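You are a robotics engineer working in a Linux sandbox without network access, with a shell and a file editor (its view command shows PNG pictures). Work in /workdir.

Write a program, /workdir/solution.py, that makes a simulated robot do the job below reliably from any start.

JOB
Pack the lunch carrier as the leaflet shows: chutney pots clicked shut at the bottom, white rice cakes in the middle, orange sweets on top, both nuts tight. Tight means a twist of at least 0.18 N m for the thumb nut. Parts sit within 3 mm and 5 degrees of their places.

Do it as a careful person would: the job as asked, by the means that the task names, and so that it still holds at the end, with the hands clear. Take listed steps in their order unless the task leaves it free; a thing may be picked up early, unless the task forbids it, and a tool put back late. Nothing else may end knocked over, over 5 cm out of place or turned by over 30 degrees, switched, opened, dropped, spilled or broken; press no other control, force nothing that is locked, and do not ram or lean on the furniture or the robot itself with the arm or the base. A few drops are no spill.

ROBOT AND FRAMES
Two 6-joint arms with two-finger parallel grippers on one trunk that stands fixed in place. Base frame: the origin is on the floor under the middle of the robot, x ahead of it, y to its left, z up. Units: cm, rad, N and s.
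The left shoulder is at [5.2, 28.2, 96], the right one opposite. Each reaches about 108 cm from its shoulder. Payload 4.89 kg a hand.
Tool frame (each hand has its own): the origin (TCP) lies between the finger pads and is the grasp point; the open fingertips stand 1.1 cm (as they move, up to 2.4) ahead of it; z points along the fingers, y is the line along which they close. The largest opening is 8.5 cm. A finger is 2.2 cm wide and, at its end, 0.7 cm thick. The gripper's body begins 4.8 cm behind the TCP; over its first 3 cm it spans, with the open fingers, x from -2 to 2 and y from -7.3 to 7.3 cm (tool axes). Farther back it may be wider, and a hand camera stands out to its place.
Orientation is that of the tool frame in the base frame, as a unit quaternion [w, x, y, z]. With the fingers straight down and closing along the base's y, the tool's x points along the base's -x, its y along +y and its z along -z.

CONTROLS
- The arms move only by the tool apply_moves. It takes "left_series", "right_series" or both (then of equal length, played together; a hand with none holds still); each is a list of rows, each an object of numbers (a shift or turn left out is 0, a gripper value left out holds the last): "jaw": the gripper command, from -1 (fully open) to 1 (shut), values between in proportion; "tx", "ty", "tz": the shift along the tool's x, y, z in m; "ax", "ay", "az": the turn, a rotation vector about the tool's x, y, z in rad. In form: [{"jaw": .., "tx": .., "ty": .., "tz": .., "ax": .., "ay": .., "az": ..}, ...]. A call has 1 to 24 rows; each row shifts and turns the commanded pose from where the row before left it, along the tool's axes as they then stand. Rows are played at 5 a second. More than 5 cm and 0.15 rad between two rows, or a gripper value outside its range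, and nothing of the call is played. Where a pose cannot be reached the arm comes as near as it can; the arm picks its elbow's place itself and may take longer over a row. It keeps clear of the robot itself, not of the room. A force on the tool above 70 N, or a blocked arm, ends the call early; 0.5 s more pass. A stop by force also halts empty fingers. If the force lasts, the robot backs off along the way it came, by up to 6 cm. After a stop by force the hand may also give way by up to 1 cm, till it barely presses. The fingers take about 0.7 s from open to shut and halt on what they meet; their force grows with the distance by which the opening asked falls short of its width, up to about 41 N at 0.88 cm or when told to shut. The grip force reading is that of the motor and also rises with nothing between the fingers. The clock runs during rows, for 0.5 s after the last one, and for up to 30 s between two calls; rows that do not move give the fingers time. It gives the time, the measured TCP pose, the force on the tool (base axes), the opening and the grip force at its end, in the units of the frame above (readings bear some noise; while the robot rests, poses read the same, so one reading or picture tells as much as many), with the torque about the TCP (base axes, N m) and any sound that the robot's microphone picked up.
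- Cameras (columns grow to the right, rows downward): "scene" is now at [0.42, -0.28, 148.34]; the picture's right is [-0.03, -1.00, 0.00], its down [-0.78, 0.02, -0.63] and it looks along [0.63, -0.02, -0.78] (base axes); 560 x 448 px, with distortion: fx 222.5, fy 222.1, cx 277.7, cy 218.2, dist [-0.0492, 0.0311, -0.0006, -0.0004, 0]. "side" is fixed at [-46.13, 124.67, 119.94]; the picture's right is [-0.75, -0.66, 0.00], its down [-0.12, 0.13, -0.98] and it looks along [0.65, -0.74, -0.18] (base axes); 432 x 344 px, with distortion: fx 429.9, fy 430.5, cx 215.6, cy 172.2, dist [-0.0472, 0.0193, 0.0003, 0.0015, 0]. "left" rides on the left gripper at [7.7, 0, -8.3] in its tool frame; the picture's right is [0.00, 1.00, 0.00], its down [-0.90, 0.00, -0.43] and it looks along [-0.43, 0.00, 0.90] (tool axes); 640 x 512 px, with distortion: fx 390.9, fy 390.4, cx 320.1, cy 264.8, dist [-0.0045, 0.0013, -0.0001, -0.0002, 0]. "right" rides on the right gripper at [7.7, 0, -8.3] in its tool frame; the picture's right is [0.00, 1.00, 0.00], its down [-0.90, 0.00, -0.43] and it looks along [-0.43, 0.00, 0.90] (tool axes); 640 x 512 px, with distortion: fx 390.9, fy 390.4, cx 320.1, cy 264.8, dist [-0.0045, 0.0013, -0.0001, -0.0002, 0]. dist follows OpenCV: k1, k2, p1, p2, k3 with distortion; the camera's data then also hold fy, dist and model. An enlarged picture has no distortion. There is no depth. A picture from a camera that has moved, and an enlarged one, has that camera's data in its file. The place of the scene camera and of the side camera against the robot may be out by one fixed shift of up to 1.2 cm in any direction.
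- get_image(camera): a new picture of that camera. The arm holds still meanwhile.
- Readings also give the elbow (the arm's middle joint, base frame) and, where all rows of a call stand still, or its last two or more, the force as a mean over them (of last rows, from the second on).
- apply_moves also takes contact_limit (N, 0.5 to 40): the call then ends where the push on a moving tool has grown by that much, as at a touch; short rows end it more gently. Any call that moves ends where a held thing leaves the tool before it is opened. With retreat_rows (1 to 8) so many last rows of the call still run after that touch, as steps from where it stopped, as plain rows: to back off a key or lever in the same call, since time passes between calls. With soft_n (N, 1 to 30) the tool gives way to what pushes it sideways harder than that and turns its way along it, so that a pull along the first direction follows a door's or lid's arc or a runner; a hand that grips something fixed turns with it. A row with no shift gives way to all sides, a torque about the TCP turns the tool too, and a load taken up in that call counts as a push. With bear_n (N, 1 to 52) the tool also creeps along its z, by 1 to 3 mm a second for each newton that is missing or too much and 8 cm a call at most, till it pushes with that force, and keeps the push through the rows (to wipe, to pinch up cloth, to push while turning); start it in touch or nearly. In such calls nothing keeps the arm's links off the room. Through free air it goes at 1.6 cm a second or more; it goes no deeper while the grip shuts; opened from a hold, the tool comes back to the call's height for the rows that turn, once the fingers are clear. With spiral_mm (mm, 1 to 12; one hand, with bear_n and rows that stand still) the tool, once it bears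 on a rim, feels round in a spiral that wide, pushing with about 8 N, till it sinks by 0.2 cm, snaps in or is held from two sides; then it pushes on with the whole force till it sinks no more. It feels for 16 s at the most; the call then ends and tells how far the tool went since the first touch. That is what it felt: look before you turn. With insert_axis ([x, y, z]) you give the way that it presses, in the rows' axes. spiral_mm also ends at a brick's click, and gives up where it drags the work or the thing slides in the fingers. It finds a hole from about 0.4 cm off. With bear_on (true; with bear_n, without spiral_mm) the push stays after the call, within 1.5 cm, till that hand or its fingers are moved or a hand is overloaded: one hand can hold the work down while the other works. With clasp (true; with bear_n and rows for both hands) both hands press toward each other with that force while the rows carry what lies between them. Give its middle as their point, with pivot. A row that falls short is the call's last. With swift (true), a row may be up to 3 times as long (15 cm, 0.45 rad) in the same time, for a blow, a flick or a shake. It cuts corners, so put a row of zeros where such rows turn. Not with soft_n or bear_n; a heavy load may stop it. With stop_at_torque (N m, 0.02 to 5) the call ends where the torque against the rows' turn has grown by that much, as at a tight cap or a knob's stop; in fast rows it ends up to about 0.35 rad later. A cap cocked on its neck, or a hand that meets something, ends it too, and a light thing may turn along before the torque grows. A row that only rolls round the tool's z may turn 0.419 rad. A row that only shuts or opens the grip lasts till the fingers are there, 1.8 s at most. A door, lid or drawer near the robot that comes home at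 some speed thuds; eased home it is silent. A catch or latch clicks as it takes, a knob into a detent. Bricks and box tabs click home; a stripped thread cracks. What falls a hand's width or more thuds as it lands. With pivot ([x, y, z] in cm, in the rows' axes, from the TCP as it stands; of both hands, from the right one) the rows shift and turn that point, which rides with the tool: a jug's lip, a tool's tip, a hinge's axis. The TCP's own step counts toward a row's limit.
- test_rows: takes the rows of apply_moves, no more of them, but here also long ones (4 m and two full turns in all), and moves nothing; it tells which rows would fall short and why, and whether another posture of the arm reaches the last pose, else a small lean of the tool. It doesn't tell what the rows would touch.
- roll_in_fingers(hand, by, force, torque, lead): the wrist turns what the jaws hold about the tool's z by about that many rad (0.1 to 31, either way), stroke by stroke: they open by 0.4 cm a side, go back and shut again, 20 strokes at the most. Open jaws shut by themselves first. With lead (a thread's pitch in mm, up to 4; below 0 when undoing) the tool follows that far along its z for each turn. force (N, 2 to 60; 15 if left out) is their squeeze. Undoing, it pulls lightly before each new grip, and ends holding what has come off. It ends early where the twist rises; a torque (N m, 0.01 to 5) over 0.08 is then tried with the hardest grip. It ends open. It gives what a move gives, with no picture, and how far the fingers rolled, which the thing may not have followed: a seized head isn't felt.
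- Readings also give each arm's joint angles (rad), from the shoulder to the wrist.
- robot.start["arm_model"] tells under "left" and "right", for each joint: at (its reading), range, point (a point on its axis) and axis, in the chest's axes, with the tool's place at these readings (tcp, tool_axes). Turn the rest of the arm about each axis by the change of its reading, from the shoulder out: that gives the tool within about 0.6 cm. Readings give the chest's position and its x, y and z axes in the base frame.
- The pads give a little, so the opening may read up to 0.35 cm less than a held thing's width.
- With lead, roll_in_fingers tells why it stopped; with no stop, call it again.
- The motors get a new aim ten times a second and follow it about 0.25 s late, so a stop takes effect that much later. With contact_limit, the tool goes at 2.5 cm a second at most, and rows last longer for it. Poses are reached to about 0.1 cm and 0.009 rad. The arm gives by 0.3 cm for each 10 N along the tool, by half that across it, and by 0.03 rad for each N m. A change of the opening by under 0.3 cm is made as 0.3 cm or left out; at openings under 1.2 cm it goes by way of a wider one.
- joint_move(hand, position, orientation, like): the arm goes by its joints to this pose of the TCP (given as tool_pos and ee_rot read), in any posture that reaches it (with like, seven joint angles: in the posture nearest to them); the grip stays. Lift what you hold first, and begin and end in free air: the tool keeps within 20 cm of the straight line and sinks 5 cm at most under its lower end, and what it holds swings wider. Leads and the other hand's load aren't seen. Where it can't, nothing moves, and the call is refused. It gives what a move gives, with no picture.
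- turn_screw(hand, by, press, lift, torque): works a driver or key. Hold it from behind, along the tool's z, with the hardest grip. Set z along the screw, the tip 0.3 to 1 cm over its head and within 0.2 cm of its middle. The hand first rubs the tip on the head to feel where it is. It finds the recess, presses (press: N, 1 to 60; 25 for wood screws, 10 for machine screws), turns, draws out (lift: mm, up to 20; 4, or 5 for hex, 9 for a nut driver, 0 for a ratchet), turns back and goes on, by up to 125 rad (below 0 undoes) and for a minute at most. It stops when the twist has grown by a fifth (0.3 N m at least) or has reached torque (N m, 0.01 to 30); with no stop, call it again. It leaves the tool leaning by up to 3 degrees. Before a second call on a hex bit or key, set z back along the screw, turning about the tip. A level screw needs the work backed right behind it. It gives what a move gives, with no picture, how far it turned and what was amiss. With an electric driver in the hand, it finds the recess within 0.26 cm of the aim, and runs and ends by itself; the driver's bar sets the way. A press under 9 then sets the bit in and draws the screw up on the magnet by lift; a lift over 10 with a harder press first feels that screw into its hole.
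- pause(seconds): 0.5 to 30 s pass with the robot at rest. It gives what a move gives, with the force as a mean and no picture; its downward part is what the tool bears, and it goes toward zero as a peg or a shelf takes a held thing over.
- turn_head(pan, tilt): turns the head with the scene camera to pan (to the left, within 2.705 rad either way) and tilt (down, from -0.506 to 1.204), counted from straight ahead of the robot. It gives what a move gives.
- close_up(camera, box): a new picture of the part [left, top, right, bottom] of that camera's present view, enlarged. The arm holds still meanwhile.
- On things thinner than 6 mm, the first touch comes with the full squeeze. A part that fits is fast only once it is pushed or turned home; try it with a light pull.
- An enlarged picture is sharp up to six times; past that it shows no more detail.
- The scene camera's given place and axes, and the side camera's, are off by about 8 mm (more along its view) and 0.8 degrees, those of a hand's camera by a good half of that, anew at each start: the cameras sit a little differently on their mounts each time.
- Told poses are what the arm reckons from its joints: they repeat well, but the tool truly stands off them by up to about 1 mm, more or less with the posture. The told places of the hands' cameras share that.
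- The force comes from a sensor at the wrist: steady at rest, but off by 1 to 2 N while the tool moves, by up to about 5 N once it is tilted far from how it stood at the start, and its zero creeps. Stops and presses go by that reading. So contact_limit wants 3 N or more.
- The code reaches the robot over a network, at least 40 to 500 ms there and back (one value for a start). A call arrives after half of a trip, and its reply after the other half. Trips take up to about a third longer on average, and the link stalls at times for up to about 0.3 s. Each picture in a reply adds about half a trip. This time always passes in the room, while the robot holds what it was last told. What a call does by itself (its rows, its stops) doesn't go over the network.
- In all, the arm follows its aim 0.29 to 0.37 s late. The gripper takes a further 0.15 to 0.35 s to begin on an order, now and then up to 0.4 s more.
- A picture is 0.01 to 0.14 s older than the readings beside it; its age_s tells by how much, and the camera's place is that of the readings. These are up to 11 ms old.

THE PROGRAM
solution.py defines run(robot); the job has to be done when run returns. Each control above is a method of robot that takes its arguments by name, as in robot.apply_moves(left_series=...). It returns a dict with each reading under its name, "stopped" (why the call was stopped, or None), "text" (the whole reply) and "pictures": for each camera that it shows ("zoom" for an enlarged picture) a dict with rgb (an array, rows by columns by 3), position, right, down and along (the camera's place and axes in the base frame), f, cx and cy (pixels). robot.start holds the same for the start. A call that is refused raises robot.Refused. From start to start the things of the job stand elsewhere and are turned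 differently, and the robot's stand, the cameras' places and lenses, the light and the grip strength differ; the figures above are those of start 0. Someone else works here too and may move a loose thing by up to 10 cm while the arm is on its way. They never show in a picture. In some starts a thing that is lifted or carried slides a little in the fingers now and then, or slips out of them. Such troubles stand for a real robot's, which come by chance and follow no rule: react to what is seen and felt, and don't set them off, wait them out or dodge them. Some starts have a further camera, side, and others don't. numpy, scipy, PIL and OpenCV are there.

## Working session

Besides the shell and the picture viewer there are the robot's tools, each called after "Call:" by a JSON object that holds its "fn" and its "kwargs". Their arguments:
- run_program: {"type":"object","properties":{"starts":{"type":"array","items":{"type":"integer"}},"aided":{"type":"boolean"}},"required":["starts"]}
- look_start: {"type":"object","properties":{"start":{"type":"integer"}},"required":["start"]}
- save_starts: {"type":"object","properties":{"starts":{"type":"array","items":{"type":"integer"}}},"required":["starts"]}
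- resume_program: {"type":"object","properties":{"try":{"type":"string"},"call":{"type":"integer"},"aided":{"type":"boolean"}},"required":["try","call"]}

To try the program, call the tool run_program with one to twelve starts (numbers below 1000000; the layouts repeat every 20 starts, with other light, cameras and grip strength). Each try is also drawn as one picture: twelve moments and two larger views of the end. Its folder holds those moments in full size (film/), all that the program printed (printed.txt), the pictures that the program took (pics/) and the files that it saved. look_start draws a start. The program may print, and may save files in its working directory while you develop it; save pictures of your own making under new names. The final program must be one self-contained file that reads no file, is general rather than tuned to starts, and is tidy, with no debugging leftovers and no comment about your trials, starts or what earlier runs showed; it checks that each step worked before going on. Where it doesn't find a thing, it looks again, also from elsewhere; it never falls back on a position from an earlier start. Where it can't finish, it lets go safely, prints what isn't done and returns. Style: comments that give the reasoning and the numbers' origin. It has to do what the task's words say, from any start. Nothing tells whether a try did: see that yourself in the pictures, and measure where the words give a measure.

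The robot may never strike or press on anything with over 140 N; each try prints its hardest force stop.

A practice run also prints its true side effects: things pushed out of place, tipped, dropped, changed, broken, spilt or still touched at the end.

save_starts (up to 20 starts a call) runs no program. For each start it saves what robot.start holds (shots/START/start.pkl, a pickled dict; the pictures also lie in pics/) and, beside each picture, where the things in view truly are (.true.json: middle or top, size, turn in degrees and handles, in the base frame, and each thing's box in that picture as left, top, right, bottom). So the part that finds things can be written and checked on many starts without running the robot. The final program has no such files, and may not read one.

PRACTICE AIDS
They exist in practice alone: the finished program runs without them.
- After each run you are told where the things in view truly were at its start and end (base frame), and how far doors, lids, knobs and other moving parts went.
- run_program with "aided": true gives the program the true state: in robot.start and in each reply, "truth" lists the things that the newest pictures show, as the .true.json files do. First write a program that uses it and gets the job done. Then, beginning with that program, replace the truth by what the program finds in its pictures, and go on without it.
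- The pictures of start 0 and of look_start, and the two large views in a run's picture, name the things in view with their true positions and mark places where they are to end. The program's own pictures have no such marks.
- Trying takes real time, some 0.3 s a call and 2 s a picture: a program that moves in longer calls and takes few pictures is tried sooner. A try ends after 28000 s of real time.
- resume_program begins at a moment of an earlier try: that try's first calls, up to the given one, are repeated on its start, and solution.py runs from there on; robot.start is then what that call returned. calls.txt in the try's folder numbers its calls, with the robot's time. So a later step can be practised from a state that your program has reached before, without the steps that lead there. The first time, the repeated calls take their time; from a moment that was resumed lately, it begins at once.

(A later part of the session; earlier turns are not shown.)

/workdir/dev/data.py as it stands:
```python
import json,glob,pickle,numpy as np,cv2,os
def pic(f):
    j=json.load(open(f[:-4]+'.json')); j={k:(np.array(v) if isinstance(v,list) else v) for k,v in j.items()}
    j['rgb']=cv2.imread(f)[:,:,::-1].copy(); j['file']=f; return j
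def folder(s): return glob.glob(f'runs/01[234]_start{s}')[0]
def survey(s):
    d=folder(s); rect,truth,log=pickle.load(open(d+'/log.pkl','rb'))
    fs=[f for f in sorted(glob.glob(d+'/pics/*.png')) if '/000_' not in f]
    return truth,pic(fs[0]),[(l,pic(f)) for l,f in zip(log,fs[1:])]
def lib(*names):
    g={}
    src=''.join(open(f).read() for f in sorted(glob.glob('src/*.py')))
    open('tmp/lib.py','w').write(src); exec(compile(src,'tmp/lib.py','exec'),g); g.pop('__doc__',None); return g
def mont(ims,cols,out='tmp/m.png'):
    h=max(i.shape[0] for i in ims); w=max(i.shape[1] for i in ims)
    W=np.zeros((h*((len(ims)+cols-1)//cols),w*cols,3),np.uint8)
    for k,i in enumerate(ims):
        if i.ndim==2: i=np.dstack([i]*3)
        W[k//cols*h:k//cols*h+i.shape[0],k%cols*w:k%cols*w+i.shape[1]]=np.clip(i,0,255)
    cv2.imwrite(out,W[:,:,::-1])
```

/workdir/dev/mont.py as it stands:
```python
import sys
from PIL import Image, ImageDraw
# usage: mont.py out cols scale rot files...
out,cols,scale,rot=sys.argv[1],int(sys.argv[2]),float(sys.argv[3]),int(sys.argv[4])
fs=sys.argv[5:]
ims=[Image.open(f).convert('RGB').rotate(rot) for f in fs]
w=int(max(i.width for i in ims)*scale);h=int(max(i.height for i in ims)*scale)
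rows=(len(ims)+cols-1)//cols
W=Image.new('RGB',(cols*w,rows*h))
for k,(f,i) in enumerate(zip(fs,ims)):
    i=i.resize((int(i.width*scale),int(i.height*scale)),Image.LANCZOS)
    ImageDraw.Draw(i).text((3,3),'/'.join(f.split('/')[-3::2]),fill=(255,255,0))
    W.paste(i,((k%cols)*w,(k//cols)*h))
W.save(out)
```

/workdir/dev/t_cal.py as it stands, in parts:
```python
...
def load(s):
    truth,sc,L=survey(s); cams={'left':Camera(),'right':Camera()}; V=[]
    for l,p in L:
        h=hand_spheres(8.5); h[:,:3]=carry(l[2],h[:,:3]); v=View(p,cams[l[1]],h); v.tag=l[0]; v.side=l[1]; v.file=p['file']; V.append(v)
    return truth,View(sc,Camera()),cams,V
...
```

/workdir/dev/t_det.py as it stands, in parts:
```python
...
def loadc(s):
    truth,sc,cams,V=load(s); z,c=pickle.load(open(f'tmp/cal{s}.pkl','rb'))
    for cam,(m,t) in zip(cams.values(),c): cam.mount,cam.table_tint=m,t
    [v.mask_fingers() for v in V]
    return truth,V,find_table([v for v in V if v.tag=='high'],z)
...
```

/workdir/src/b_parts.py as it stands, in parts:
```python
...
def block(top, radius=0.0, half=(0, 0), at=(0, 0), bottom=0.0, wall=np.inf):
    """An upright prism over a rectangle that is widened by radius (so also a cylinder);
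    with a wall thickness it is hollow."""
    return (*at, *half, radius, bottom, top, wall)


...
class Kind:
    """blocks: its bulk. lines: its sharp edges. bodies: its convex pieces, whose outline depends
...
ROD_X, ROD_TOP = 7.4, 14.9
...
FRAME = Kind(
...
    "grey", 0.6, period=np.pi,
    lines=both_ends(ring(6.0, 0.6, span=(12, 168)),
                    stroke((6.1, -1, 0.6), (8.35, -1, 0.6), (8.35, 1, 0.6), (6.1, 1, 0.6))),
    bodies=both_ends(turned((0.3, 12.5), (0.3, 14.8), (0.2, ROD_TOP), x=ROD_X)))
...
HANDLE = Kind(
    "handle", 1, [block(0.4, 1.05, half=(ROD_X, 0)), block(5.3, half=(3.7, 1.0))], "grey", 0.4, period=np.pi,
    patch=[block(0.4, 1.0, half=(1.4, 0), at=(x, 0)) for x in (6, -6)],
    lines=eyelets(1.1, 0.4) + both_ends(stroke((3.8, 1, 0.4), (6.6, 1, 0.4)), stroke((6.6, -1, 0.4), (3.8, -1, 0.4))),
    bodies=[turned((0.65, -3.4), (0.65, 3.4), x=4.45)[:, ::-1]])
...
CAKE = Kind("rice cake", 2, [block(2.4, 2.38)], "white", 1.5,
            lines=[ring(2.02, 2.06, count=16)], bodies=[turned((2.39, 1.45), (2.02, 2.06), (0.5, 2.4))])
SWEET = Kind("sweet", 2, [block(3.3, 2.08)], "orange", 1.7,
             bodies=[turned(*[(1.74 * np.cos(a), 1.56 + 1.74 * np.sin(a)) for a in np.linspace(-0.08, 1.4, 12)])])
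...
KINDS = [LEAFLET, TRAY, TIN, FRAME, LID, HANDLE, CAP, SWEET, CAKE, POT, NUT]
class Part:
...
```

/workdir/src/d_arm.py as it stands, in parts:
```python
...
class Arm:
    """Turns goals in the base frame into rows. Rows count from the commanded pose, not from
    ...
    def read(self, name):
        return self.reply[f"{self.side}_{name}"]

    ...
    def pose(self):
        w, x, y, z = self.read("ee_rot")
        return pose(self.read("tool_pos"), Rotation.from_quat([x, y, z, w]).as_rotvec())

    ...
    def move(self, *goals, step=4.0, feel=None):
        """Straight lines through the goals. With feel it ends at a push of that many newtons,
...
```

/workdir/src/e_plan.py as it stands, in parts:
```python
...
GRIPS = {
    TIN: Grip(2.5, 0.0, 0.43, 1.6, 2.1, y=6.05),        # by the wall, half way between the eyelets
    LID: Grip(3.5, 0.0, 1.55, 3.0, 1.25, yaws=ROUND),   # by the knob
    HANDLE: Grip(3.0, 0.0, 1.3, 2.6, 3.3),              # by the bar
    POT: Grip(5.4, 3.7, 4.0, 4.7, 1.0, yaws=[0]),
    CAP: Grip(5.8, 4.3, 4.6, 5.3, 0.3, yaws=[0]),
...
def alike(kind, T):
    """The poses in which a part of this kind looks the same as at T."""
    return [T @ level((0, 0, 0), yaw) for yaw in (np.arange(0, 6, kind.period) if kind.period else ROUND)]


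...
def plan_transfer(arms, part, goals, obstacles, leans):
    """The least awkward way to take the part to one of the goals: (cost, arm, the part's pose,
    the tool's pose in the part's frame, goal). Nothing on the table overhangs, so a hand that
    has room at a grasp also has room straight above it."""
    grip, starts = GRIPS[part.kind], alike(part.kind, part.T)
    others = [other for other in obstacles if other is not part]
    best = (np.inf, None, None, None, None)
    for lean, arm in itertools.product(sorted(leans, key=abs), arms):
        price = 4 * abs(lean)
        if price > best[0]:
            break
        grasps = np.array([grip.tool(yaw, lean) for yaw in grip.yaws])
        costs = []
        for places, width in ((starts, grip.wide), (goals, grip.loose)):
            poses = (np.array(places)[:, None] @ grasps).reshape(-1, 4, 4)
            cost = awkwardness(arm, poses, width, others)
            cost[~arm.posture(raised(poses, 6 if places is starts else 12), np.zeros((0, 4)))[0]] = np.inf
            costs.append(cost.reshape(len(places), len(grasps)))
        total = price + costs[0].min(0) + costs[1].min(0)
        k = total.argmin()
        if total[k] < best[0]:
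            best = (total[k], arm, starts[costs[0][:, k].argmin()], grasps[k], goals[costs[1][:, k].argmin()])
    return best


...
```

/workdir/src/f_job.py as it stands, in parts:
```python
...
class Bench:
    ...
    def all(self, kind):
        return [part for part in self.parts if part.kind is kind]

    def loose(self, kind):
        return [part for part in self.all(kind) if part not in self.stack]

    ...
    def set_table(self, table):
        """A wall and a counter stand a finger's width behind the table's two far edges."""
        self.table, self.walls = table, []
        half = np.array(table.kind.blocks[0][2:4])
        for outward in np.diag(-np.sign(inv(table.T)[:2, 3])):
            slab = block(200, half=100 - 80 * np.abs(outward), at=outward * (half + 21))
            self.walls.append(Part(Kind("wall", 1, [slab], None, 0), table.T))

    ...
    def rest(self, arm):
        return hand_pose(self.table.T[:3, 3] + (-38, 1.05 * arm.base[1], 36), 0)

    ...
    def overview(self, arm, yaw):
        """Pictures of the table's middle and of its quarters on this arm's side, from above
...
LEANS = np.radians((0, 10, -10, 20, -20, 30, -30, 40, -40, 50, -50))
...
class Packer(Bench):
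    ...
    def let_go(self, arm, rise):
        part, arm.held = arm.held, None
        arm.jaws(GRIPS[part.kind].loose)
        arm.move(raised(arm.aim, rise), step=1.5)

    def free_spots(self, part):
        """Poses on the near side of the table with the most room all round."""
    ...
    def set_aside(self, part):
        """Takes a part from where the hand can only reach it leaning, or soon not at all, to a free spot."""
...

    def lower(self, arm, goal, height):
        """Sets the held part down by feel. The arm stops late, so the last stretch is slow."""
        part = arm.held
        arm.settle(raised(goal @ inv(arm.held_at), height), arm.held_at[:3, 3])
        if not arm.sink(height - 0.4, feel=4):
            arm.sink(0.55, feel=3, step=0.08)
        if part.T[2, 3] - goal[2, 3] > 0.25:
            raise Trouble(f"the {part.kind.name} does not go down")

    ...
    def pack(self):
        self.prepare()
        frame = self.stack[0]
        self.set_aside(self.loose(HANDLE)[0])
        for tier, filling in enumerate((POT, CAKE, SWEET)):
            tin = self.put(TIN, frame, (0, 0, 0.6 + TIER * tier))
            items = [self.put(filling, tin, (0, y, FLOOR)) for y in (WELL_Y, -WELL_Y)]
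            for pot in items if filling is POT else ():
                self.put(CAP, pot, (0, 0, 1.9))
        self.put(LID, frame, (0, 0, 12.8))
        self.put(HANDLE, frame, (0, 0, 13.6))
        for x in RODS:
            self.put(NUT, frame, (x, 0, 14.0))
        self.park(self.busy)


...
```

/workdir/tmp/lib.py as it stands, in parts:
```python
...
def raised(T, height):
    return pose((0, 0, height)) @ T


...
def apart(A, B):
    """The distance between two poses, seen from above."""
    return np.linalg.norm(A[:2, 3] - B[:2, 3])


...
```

```bash
cd /workdir && wc -l src/*; cat runs/015_start0/log.txt; ls runs/015_start0/pics | tr '\n' ' '; python3 dev/mont.py tmp/m.png 6 0.45 0 $(ls runs/015_start0/pics/*{left,right}.png | sort | tail -n +3)
```

```text
   64 src/a_head.py
  137 src/b_parts.py
  267 src/c_vision.py
  127 src/d_arm.py
  110 src/e_plan.py
  340 src/f_job.py
 1045 total
   0    0.0 PREPARE
   2    5.5 CALIBRATE
   3    6.4      apply l  [39.57, 41.55, 110.98] F [0.4, -0.3, 0.2] Mz -0.04 w 8.51 g 0.0  
  21   38.5   mount [ 0.18 -0.09 -0.26] z 74.06884281675045
  21   38.5 CALIBRATE
  22   40.1      apply r  [39.61, -46.63, 111.04] F [0.4, 0.4, -0.6] Mz -0.01 w 8.51 g 0.0  
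  41   73.6   mount [0.   0.1  0.42] z 74.00555328561433
  41   73.6 TAKE_STOCK
  41   73.6   found 18 leaflet[86.1  4.  74. ] tray[ 80.6 -29.8  74. ] tin[58.4 11.  74. ] tin[45.  -0.1 74. ] tin[ 58.4 -14.7  74. ] frame[72.5 -3.2 74. ] carrier lid[ 96.8 -18.9  74. ] handle[78.7  4.1 74. ] pot lid[88.9 -7.7 74. ] pot lid[ 83.3 -13.   74. ] sweet[ 79.2 -43.6  74. ] sweet[ 90.3 -32.8  74.4] rice cake[ 83.3 -26.9  74.4] rice cake[ 77.8 -32.8  74.4] chutney pot[ 75.1 -27.3  74.4] chutney pot[ 77.4 -21.6  74.4] thumb nut[65.8 18.8 74. ] thumb nut[66.  26.6 74. ]
  41   73.6 SET_ASIDE handle
  41   73.6 real 65 s
000_left.json 000_left.png 000_right.json 000_right.png 000_scene.json 000_scene.png 000_side.json 000_side.png 007_left.json 007_left.png 009_left.json 009_left.png 012_left.json 012_left.png 014_left.json 014_left.png 017_left.json 017_left.png 019_left.json 019_left.png 022_left.json 022_left.png 024_left.json 024_left.png 027_left.json 027_left.png 032_right.json 032_right.png 035_right.json 035_right.png 037_right.json 037_right.png 040_right.json 040_right.png 042_right.json 042_right.png 045_right.json 045_right.png 047_right.json 047_right.png 050_right.json 050_right.png 052_right.json 052_right.png 
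```

View /workdir/tmp/m.png

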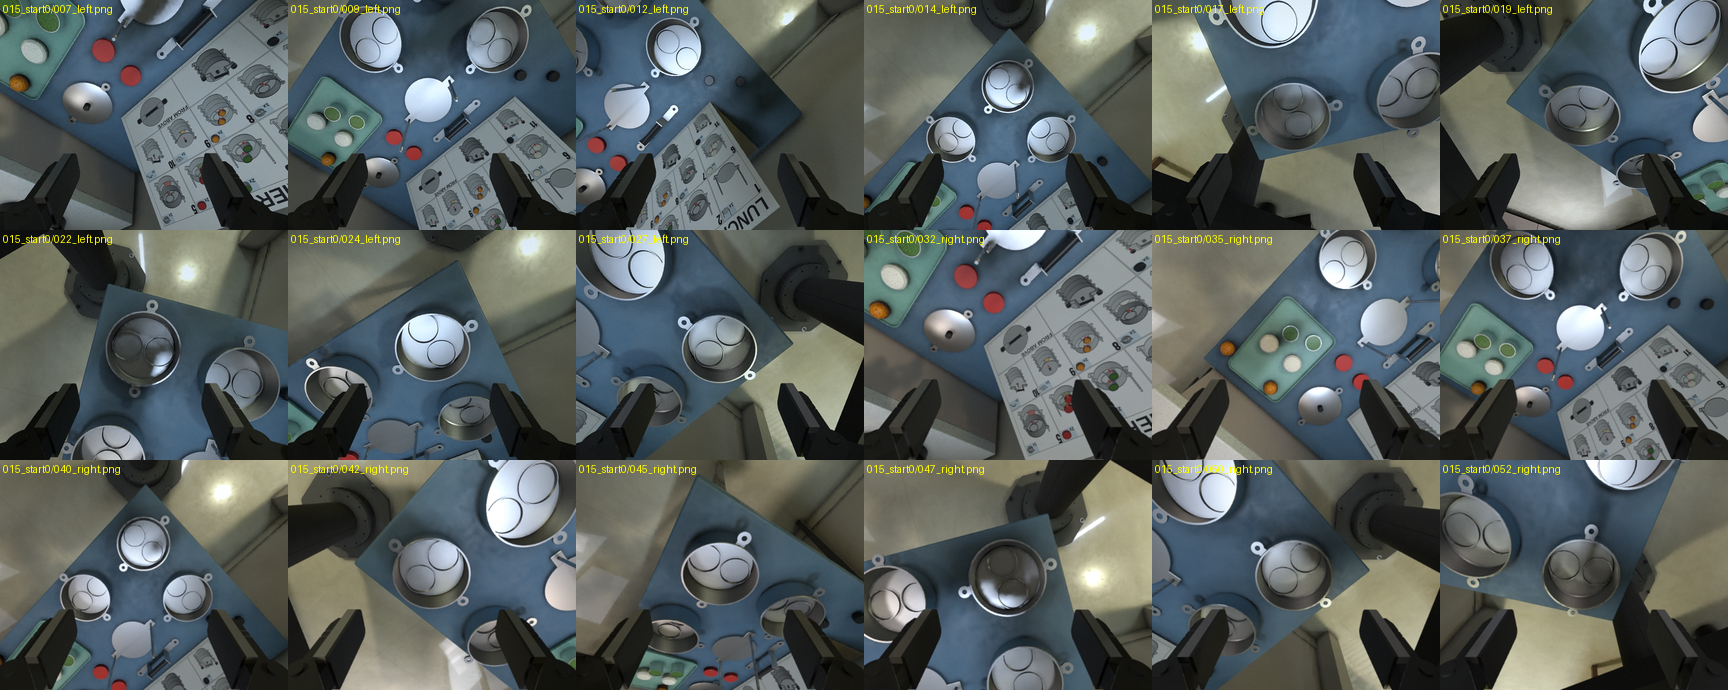

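```bash
cd /workdir && python3 - <<'E'
p='/workdir/src/f_job.py'; s=open(p).read()
s=s.replace('''        self.set_aside(self.loose(HANDLE)[0])
        for tier, filling in enumerate((POT, CAKE, SWEET)):
''','''        for tier, filling in enumerate((POT, CAKE, SWEET)):
            self.clear_ground()
''')
s=s.replace('''    def lower(self''','''    def clear_ground(self):
        """Moves what the growing carrier would fence in, such as the handle that lies between it
        and the leaflet, as soon as there is a free spot for it."""
        full = Part(Kind("full carrier", 1, [block(ROD_TOP - 1, 6.2)], None, 0), self.stack[0].T)
        for part in self.parts:
            if part.kind in GRIPS and part not in self.stack and apart(part.T, full.T) < 18:
                overhead = alike(part.kind, raised(full.T, 25))
                if plan_transfer(self.arms, part, overhead, self.obstacles + [full], LEANS)[0] > 4 and self.free_spots(part):
                    self.set_aside(part)

    def lower(self''')
open(p,'w').write(s)
p='/workdir/src/e_plan.py'; s=open(p).read()
s=s.replace("if price > best[0]:","if price > best[0] or not goals:")
open(p,'w').write(s)
E
cat > dev/fake.py <<'E'
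import sys,time; sys.path.insert(0,'dev')
from data import *
G=lib(); globals().update(G)
np.set_printoptions(precision=1,suppress=True,linewidth=200)
class Fake:
    Refused=ValueError
    def __init__(s,n):
        s.start=pickle.load(open(f'shots/{n}/start.pkl','rb')); s.st=dict(s.start); s.T={}; s.rows=0
    def apply_moves(s,**k):
        h='left' if 'left_series' in k else 'right'; arm=s.P.arms[h=='right']; T=s.T.get(h,arm.pose)
        for r in k[h+'_series']:
            g=lambda *a:np.array([r.get(x,0) for x in a]); s.rows+=1
            assert np.linalg.norm(g('tx','ty','tz'))<=.05 and np.linalg.norm(g('ax','ay','az'))<=.42,r
            T=T@pose(g('tx','ty','tz')*100,g('ax','ay','az'))
            if 'jaw' in r:
                w=(1-r['jaw'])*4.25; gr=GRIPS.get(s.kind); s.st[h+'_grip_width']=gr.width if gr and abs(w-gr.asked)<.01 else w
        s.T[h]=T; s.st[h+'_tool_pos']=T[:3,3]; s.st[h+'_ee_rot']=np.roll(Rotation.from_matrix(T[:3,:3]).as_quat(),1)
        return dict(s.st,stopped=None,text='',heard='snap')
G['locate']=lambda *a,**k:1.; G['agreement']=lambda *a,**k:1.; Arm.look=lambda s:None; G['print']=lambda *a:None
pt=plan_transfer; last={}
def ptl(arms,part,*a,**k):
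    r=pt(arms,part,*a,**k); last[part]=r; return r
G['plan_transfer']=ptl
pick=Packer.pick
def pk(s,arm,part,grasp,*a):
    s.robot.kind=part.kind; r=last[part]
    out.append('%s%s %s%.0f %.1f'%('*' if sys._getframe(1).f_code.co_name=='set_aside' else '',part.kind.name.split()[-1][:4],arm.side[0].upper(),np.degrees(np.arcsin(-grasp[2,0]))+0,r[0])); pick(s,arm,part,grasp,*a)
Packer.pick=pk
def screw(s,arm,goal,h): s.lower(arm,goal,h); s.let_go(arm,7)
Packer.screw_on=screw
def world(s,n):
    f=f'tmp/table{n}.pkl'
    if not os.path.exists(f):
        import t_det; t=t_det.loadc(n)[2]; pickle.dump((t.T,t.kind.blocks),open(f,'wb'))
    T,b=pickle.load(open(f,'rb')); s.set_table(Part(Kind('table',1,b,None,0),T))
    for arm in s.arms: arm.move(s.rest(arm))
    out.append(str([len([1 for v in s.overview(a,0)]) for a in s.arms]))
    s.parts=[Part(KINDS[i],T) for i,T in pickle.load(open(f'tmp/parts{n}.pkl','rb'))]; s.stack=s.all(FRAME)
Arm.look=lambda s:1
if __name__=='__main__':
  for n in map(int,sys.argv[1:]):
    out=[]; R=Fake(n); R.kind=None; P=R.P=Packer(R); Packer.prepare=lambda s,*a:world(s,n); t=time.time()
    try: P.pack()
    except Trouble as e: out.append('TROUBLE '+str(e))
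    print(n,'|'.join(out),'rows',R.rows,'%.0fs'%(time.time()-t),flush=True)
E
cat > dev/both.sh <<'E'
#!/bin/bash
export OMP_NUM_THREADS=1 OPENBLAS_NUM_THREADS=1; cd /workdir
python3 $1 $(seq 0 9) > tmp/a.txt 2>&1 & python3 $1 $(seq 10 14) 16 17 18 19 > tmp/b.txt 2>&1; wait; cat tmp/a.txt tmp/b.txt
E
chmod +x dev/both.sh; dev/both.sh dev/fake.py
```

```text
0 [4, 4]|*hand L0 0.0|tin L0 0.2|pot R0 1.4|pot R0 1.2|lid R0 2.4|lid R0 2.5|tin L0 0.2|cake R0 2.0|cake R0 2.0|tin R0 0.2|swee R0 1.8|swee R0 2.0|lid R10 1.1|hand L0 0.1|nut L0 1.1|*nut L0 0.7|nut R0 1.1 rows 1751 5s
1 [4, 4]|*hand L0 0.0|tin L0 0.2|pot R0 1.2|pot R0 1.5|lid R0 2.3|lid R0 2.6|tin L0 0.2|cake R0 2.0|cake R0 2.1|tin L0 0.2|swee R0 1.5|*swee R30 3.6|swee R0 1.2|lid R10 1.1|hand L0 0.1|nut L0 1.1|nut R0 1.2 rows 1782 5s
2 [4, 4]|*hand L0 0.1|tin L0 0.2|pot R0 1.3|pot R0 1.6|lid R0 2.4|lid R0 2.5|tin L0 0.2|cake R0 2.0|cake R0 2.1|tin R0 0.2|swee R0 1.6|swee R0 1.7|lid R10 1.1|hand L0 0.1|nut L0 1.1|nut L0 1.6 rows 1654 6s
3 [4, 4]|tin L0 0.2|pot R0 1.3|pot R0 1.9|lid R0 2.3|lid R0 2.5|tin L0 0.2|cake R0 2.0|cake R0 2.2|tin L0 0.2|swee R0 1.5|swee R10 4.8|lid R0 0.5|hand L10 1.4|nut L0 1.1|nut R0 1.3 rows 1636 7s
4 [4, 4]|tin L0 0.2|pot L0 1.3|pot R0 1.2|lid R0 2.4|lid R0 2.5|tin L0 0.2|cake R0 2.1|cake R0 2.2|tin L0 0.2|swee R0 1.5|swee R0 1.5|lid R0 0.6|hand L-20 3.1|nut L0 1.1|nut L0 1.4 rows 1596 6s
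5 [4, 4]|*hand L0 0.1|tin L0 0.2|pot R0 1.5|pot R0 1.8|lid R0 2.4|lid R0 2.3|tin L0 0.2|cake R0 2.0|cake R0 2.1|tin L0 0.2|swee R0 1.5|swee R0 2.8|lid R0 0.5|hand L0 0.1|nut L0 1.3|nut L0 1.7 rows 1713 5s
6 [4, 4]|tin L0 0.2|pot R0 1.3|pot R0 1.3|lid R0 2.4|lid R0 2.5|tin L0 0.2|cake R0 2.1|cake R0 2.2|tin L0 0.2|swee R0 1.5|swee R0 1.7|lid R0 0.5|hand L-20 6.4|nut L0 1.1|nut L0 1.1 rows 1594 4s
7 [4, 4]|*hand L0 0.0|tin R0 0.2|pot R0 1.3|pot R0 1.7|lid R0 2.3|lid R0 2.4|tin L0 0.2|cake R0 2.0|cake R0 2.0|tin L0 0.2|swee R0 2.0|swee R10 3.0|lid R10 1.1|hand L0 0.1|nut L0 1.1|*nut L0 1.0|nut R0 1.1 rows 1756 6s
8 [4, 4]|*hand L0 0.0|tin L0 0.2|pot R0 1.3|pot R0 1.7|lid R0 2.3|lid R0 2.6|tin L0 0.2|cake R0 2.1|cake R0 2.1|tin L0 0.2|swee R0 1.5|swee R0 1.5|lid R10 1.1|hand L0 0.1|nut L0 1.1|nut R0 1.1 rows 1704 5s
9 [4, 4]|tin L0 0.2|pot R0 1.3|pot R0 1.6|lid R0 2.4|lid R0 2.4|tin L0 0.2|cake R0 2.0|cake R0 2.1|tin L0 0.2|swee R0 1.5|swee R0 2.6|lid R10 1.1|*hand R40 3.9|hand R0 0.1|nut L0 1.1|*nut L0 0.9|nut R0 1.1 rows 1770 6s
10 [4, 4]|tin R0 0.2|pot R0 1.3|pot R0 1.3|lid R0 2.3|lid L-10 3.0|tin L0 0.2|cake R0 2.1|cake R0 2.1|tin L0 0.2|swee R0 1.5|swee R0 1.5|lid R10 1.1|hand L-20 4.0|TROUBLE no clear way for the left arm rows 1341 4s
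11 [4, 4]|tin L0 0.2|pot R0 1.3|pot R0 1.7|lid R0 2.6|lid R20 9.8|tin L0 0.2|cake R0 2.0|cake R0 2.1|tin L0 0.2|swee R0 1.5|swee R10 3.0|*lid R40 3.2|lid R0 0.5|hand L0 0.3|nut R0 1.2|*nut R-10 1.6|nut R0 1.1 rows 1771 7s
12 [4, 4]|tin L0 0.2|pot R0 1.5|pot R0 1.7|lid R0 2.4|lid R0 2.4|tin L0 0.2|cake R0 2.0|cake R0 2.1|tin L0 0.2|swee R0 1.5|swee R10 3.5|lid R0 0.5|*hand R-40 3.6|hand L0 0.2|nut L0 1.1|nut L0 1.1 rows 1693 5s
13 [4, 4]|tin L0 0.2|pot R0 1.3|pot R0 1.5|lid L0 2.4|lid R0 2.5|tin L0 0.2|cake R0 2.0|cake R0 2.0|tin L0 0.2|swee R-10 2.3|swee R10 3.0|lid R20 1.8|*hand L-30 4.7|hand L0 0.1|nut L0 1.2|nut L0 1.2 rows 1727 7s
14 [4, 4]|tin L0 0.2|pot R0 2.1|pot R0 2.1|lid R0 2.3|lid R0 2.4|tin L0 0.2|cake R0 2.0|cake R0 2.1|tin L0 0.2|swee R0 1.9|swee R0 1.9|lid R0 0.5|hand L20 4.6|nut L0 1.1|nut L0 1.5 rows 1598 5s
16 [4, 4]|*hand L0 0.0|tin L0 0.2|pot R0 1.5|pot R0 1.6|lid R0 2.3|lid R0 2.3|tin L0 0.2|cake R0 2.0|cake R0 2.1|tin L0 0.2|swee R0 2.0|swee R0 2.1|lid R10 1.1|hand L0 0.1|nut L0 1.1|*nut L10 1.8|nut L0 1.1 rows 1795 6s
17 [3, 3]|*hand L0 0.0|tin L0 0.2|pot R0 1.4|pot R0 1.3|lid R0 2.4|lid R20 9.8|tin L0 0.2|cake R0 2.0|cake R0 2.1|tin L0 0.2|swee R0 1.5|swee R10 3.1|lid R20 1.8|hand L0 0.1|nut L0 1.1|*nut L20 2.1|nut R0 1.1 rows 1769 6s
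18 [4, 4]|*hand L0 0.0|tin L0 0.2|pot R0 1.3|pot R0 1.3|lid R0 2.4|lid R0 2.4|tin L0 0.2|cake R0 2.0|cake R0 2.1|tin L0 0.2|swee R0 2.5|swee R10 3.0|lid R10 1.1|hand L0 0.1|nut L0 1.1|*nut L0 0.7|nut R0 1.1 rows 1776 5s
19 [4, 4]|tin L0 0.2|pot R0 1.2|pot R0 1.3|lid R0 2.4|lid R0 2.3|tin L0 0.2|cake R0 2.0|cake R0 2.0|tin L0 0.2|swee R0 2.7|swee R10 3.3|lid R0 0.5|hand L20 8.7|nut L0 1.1|nut L0 1.1 rows 1584 7s
```

```bash
cd /workdir && ls && ls src dev && cat dev/build.sh && cat src/a_head.py src/b_parts.py
```

```text
dev
pics
runs
shots
solution.py
src
start0
tmp
dev:
base0.py
both.sh
build.sh
col.py
data.py
fake.py
log.py
map.py
meas.py
meas2.py
meas3.py
mont.py
t_cal.py
t_det.py

src:
a_head.py
b_parts.py
c_vision.py
d_arm.py
e_plan.py
f_job.py
#!/bin/bash
cd /workdir; cat src/*.py > solution.py
if [ "$1" != final ]; then cat dev/log.py >> solution.py; [ -n "$1" ] && cat "$1" >> solution.py; fi
python3 -c "import solution"
"""Packs a three-tier lunch carrier in the order of its leaflet.

Lengths are in cm, angles in rad, forces in N. A pose is a 4 x 4 matrix in the base frame.
"""
import itertools

import cv2
import numpy as np
from scipy.spatial.transform import Rotation


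class Trouble(Exception):
    """A step did not go as planned; the text says what was seen or felt."""


# ---------------------------------------------------------------- poses

def pose(position=(0, 0, 0), turn=(0, 0, 0)):
    T = np.eye(4)
    T[:3, :3] = cv2.Rodrigues(np.array(turn, float))[0]
    T[:3, 3] = position
    return T


def level(position, yaw=0.0):
    return pose(position, (0, 0, yaw))


def raised(T, height):
    return pose((0, 0, height)) @ T


def carry(T, points):
    return np.asarray(points, float) @ T[:3, :3].T + T[:3, 3]


def heading(T):
    return np.arctan2(T[1, 0] - T[0, 1], T[0, 0] + T[1, 1])


def tilt(T):
    return np.arccos(np.clip(T[2, 2], -1, 1))


def turn_of(T):
    return Rotation.from_matrix(T[:3, :3]).as_rotvec()


def apart(A, B):
    """The distance between two poses, seen from above."""
    return np.linalg.norm(A[:2, 3] - B[:2, 3])


def wrap(angle, period=2 * np.pi):
    return (angle + period / 2) % period - period / 2


inv = np.linalg.inv
FINGERS_DOWN = np.diag([-1.0, 1, -1, 1])


def hand_pose(position, yaw, lean=0.0):
    """At yaw 0 the camera is on the robot's side; a lean points the fingers away from it."""
    return level(position, yaw) @ pose(turn=(0, -lean, 0)) @ FINGERS_DOWN


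# ---------------------------------------------------------------- shapes of the things
# Sizes are those of the real parts, measured in close-up pictures. Each part's origin is the
# middle of its underside, with x along the line of the two rods.

def ring(radius, z, x=0.0, y=0.0, span=(0, 360), count=32):
    angle = np.radians(np.linspace(*span, count + 1))
    return np.column_stack([x + radius * np.cos(angle), y + radius * np.sin(angle), np.full(count + 1, z)])


def stroke(*corners, count=8):
    return np.vstack([np.linspace(a, b, count, endpoint=False) for a, b in zip(corners, corners[1:])] + [corners[-1]])


def both_ends(*lines):
    return [line * flip for line in lines for flip in ((1, 1, 1), (-1, -1, 1))]


def turned(*profile, x=0.0):
    """Points on a round body with this profile of (radius, height)."""
    return np.vstack([ring(radius, z, x, count=48) for radius, z in profile])


def eyelets(outer, z):
    return both_ends(ring(outer, z, ROD_X, span=(-110, 110), count=20), ring(0.38, z, ROD_X, count=16))


def block(top, radius=0.0, half=(0, 0), at=(0, 0), bottom=0.0, wall=np.inf):
    """An upright prism over a rectangle that is widened by radius (so also a cylinder);
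    with a wall thickness it is hollow."""
    return (*at, *half, radius, bottom, top, wall)


def depth_outside(blocks, points):
    """Signed distance of points from the nearest of some blocks; flat points ignore height."""
    nearest = np.inf
    for x, y, half_x, half_y, radius, bottom, top, wall in blocks:
        x, y = np.abs(points[..., 0] - x) - half_x, np.abs(points[..., 1] - y) - half_y
        depth = outside_corner(x, y) - radius
        depth = np.maximum(depth, -depth - wall)
        if points.shape[-1] == 3:
            depth = outside_corner(depth, np.maximum(points[..., 2] - top, bottom - points[..., 2]))
        nearest = np.minimum(nearest, depth)
    return nearest


def outside_corner(a, b):
    return np.where((a > 0) & (b > 0), np.sqrt(a * a + b * b), np.maximum(a, b))


class Kind:
    """blocks: its bulk. lines: its sharp edges. bodies: its convex pieces, whose outline depends
    on the view. colour, at the height patch_z and within the outline of patch, marks it from afar.
    period: the turn after which it looks the same (0 if round)."""

    def __init__(self, name, count, blocks, colour, patch_z, lines=(), bodies=(), patch=None, period=0.0):
        self.name, self.count, self.blocks, self.lines, self.bodies = name, count, blocks, lines, bodies
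        self.colour, self.patch_z, self.patch, self.period = colour, patch_z, patch or blocks, period
        self.height = max(b[6] for b in blocks)
        self.radius = max(np.hypot(abs(b[0]) + b[2], abs(b[1]) + b[3]) + b[4] for b in blocks)


ROD_X, ROD_TOP = 7.4, 14.9
RODS = (ROD_X, -ROD_X)
WELL_Y, FLOOR = 3.0, 0.4        # a tin's two wells; the floor's height in a tin and in the tray

FRAME = Kind(
    "frame", 1, [block(0.6, 6.0), block(0.6, half=(8.35, 1.0))] + [block(ROD_TOP, 0.3, at=(x, 0)) for x in RODS],
    "grey", 0.6, period=np.pi,
    lines=both_ends(ring(6.0, 0.6, span=(12, 168)),
                    stroke((6.1, -1, 0.6), (8.35, -1, 0.6), (8.35, 1, 0.6), (6.1, 1, 0.6))),
    bodies=both_ends(turned((0.3, 12.5), (0.3, 14.8), (0.2, ROD_TOP), x=ROD_X)))
TIN = Kind(
    "tin", 3, [block(4.4, 6.2, wall=0.3), block(FLOOR, 6.2)] + [block(3.8, 1.0, at=(x, 0), bottom=3.4) for x in RODS],
    "grey", 4.3, period=np.pi, patch=[block(0, 6.2), block(0, 1.0, half=(ROD_X, 0))],
    lines=both_ends(ring(6.22, 4.4, span=(10, 170)), ring(2.6, 0.8, y=WELL_Y, count=16)) + eyelets(1.0, 3.8))
LID = Kind(
    "carrier lid", 1, [block(1.0, 6.25), block(0.8, 1.0, half=(ROD_X, 0)), block(2.4, 0.78)], "grey", 0.7, period=np.pi,
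    lines=both_ends(ring(6.25, 0.68, span=(10, 170))) + eyelets(1.0, 0.8),
    bodies=[turned((0.78, 1.1), (0.78, 2.2), (0.58, 2.4))])
HANDLE = Kind(
    "handle", 1, [block(0.4, 1.05, half=(ROD_X, 0)), block(5.3, half=(3.7, 1.0))], "grey", 0.4, period=np.pi,
    patch=[block(0.4, 1.0, half=(1.4, 0), at=(x, 0)) for x in (6, -6)],
    lines=eyelets(1.1, 0.4) + both_ends(stroke((3.8, 1, 0.4), (6.6, 1, 0.4)), stroke((6.6, -1, 0.4), (3.8, -1, 0.4))),
    bodies=[turned((0.65, -3.4), (0.65, 3.4), x=4.45)[:, ::-1]])
POT = Kind("chutney pot", 2, [block(2.7, 2.0)], "chutney", 2.5, lines=[ring(2.0, 2.7, count=48), ring(1.83, 2.7, count=48)])
CAP = Kind("pot lid", 2, [block(1.2, 2.3)], "red", 0.7, bodies=[turned((2.28, 0.05), (2.31, 1.12))])
CAKE = Kind("rice cake", 2, [block(2.4, 2.38)], "white", 1.5,
            lines=[ring(2.02, 2.06, count=16)], bodies=[turned((2.39, 1.45), (2.02, 2.06), (0.5, 2.4))])
SWEET = Kind("sweet", 2, [block(3.3, 2.08)], "orange", 1.7,
             bodies=[turned(*[(1.74 * np.cos(a), 1.56 + 1.74 * np.sin(a)) for a in np.linspace(-0.08, 1.4, 12)])])
NUT = Kind("thumb nut", 2, [block(1.9, 1.3)], "black", 1.3, bodies=[turned((0.8, 0), (1.27, 0.6), (1.27, 1.68), (1.12, 1.9))])
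TRAY = Kind(
    "tray", 1, [block(FLOOR, 1.5, half=(11, 7.5)), block(1.2, 1.5, half=(11, 7.5), wall=1.0)], "not blue", 1.0, period=np.pi,
    lines=both_ends(stroke((10.5, 9, 1), (-10.5, 9, 1), count=24), stroke((12.5, -7, 1), (12.5, 7, 1), count=24)))
# The leaflet is a board that leans back on a stand; its bulk is modelled as a flight of steps.
LEAFLET = Kind(
    "leaflet", 1, [block(3 * k + 2, half=(21, 9.5 - 0.83 * k), at=(0, 9.5 + 0.83 * k)) for k in range(10)],
    "grey", 0.5, period=2 * np.pi, patch=[block(0, half=(21, 5), at=(0, 5))],
    lines=[stroke((-21, 15.1, 27), (-21, 0, 0.55), (21, 0, 0.55), (21, 15.1, 27), count=32)])
KINDS = [LEAFLET, TRAY, TIN, FRAME, LID, HANDLE, CAP, SWEET, CAKE, POT, NUT]


class Part:
    def __init__(self, kind, T):
        self.kind, self.T = kind, T

    def distance(self, points):
        return depth_outside(self.kind.blocks, carry(inv(self.T), points))


# ---------------------------------------------------------------- shape of the hand

def beads(a, b, radius):
    """A bar from a to b as a row of spheres (x, y, z, radius)."""
    count = int(np.linalg.norm(np.subtract(b, a)) / max(radius, 0.6)) + 2
    return np.column_stack([np.linspace(a, b, count), np.full(count, radius)])


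def fingertip(width):
    """How far the tips stand ahead of the TCP: the fingers swing on links of 5.7 cm."""
    return np.sqrt(5.715 ** 2 - (width / 2 - 0.49) ** 2) - 3.25


def hand_spheres(width):
    """The gripper at this opening in its tool frame: pads, their holders, links, body, camera."""
    y, z = width / 2, fingertip(width)
    knuckle = (0, np.interp(width, (0, 5.4), (5.6, 6.3)), -6.6 - 0.28 * width)
    finger = np.vstack(
        [beads((x, y + 0.35, z - 0.3), (x, y + 0.35, z - 3.5), 0.37) for x in (-0.8, 0, 0.8)]
        + [beads((x, y + 0.9, z - 1.05), (x, y + 0.9, z - 4), 0.42) for x in (-0.4, 0.4)]
        + [beads((x, y + 0.7, z - 4.45), (x, 1.3, -8), 0.7) for x in (-1.15, 0, 1.15)]
        + [beads((-0.75, y + 2.5, z - 5.05), (0.75, y + 2.5, z - 5.05), 0.7),
           beads((0, y + 2.4, z - 5.3), knuckle, 0.9), beads((0, 0.5, -7), (0, 2.5, -8.5), 2.1)])
    return np.vstack([finger, finger * (1, -1, 1, 1), beads((0, 0, -12.5), (0, 0, -25), 4.3),
                      beads((-4, 0, -9.5), (-4, 0, -11), 2.0), [(8, 0, -10.05, 2.2)]])
```

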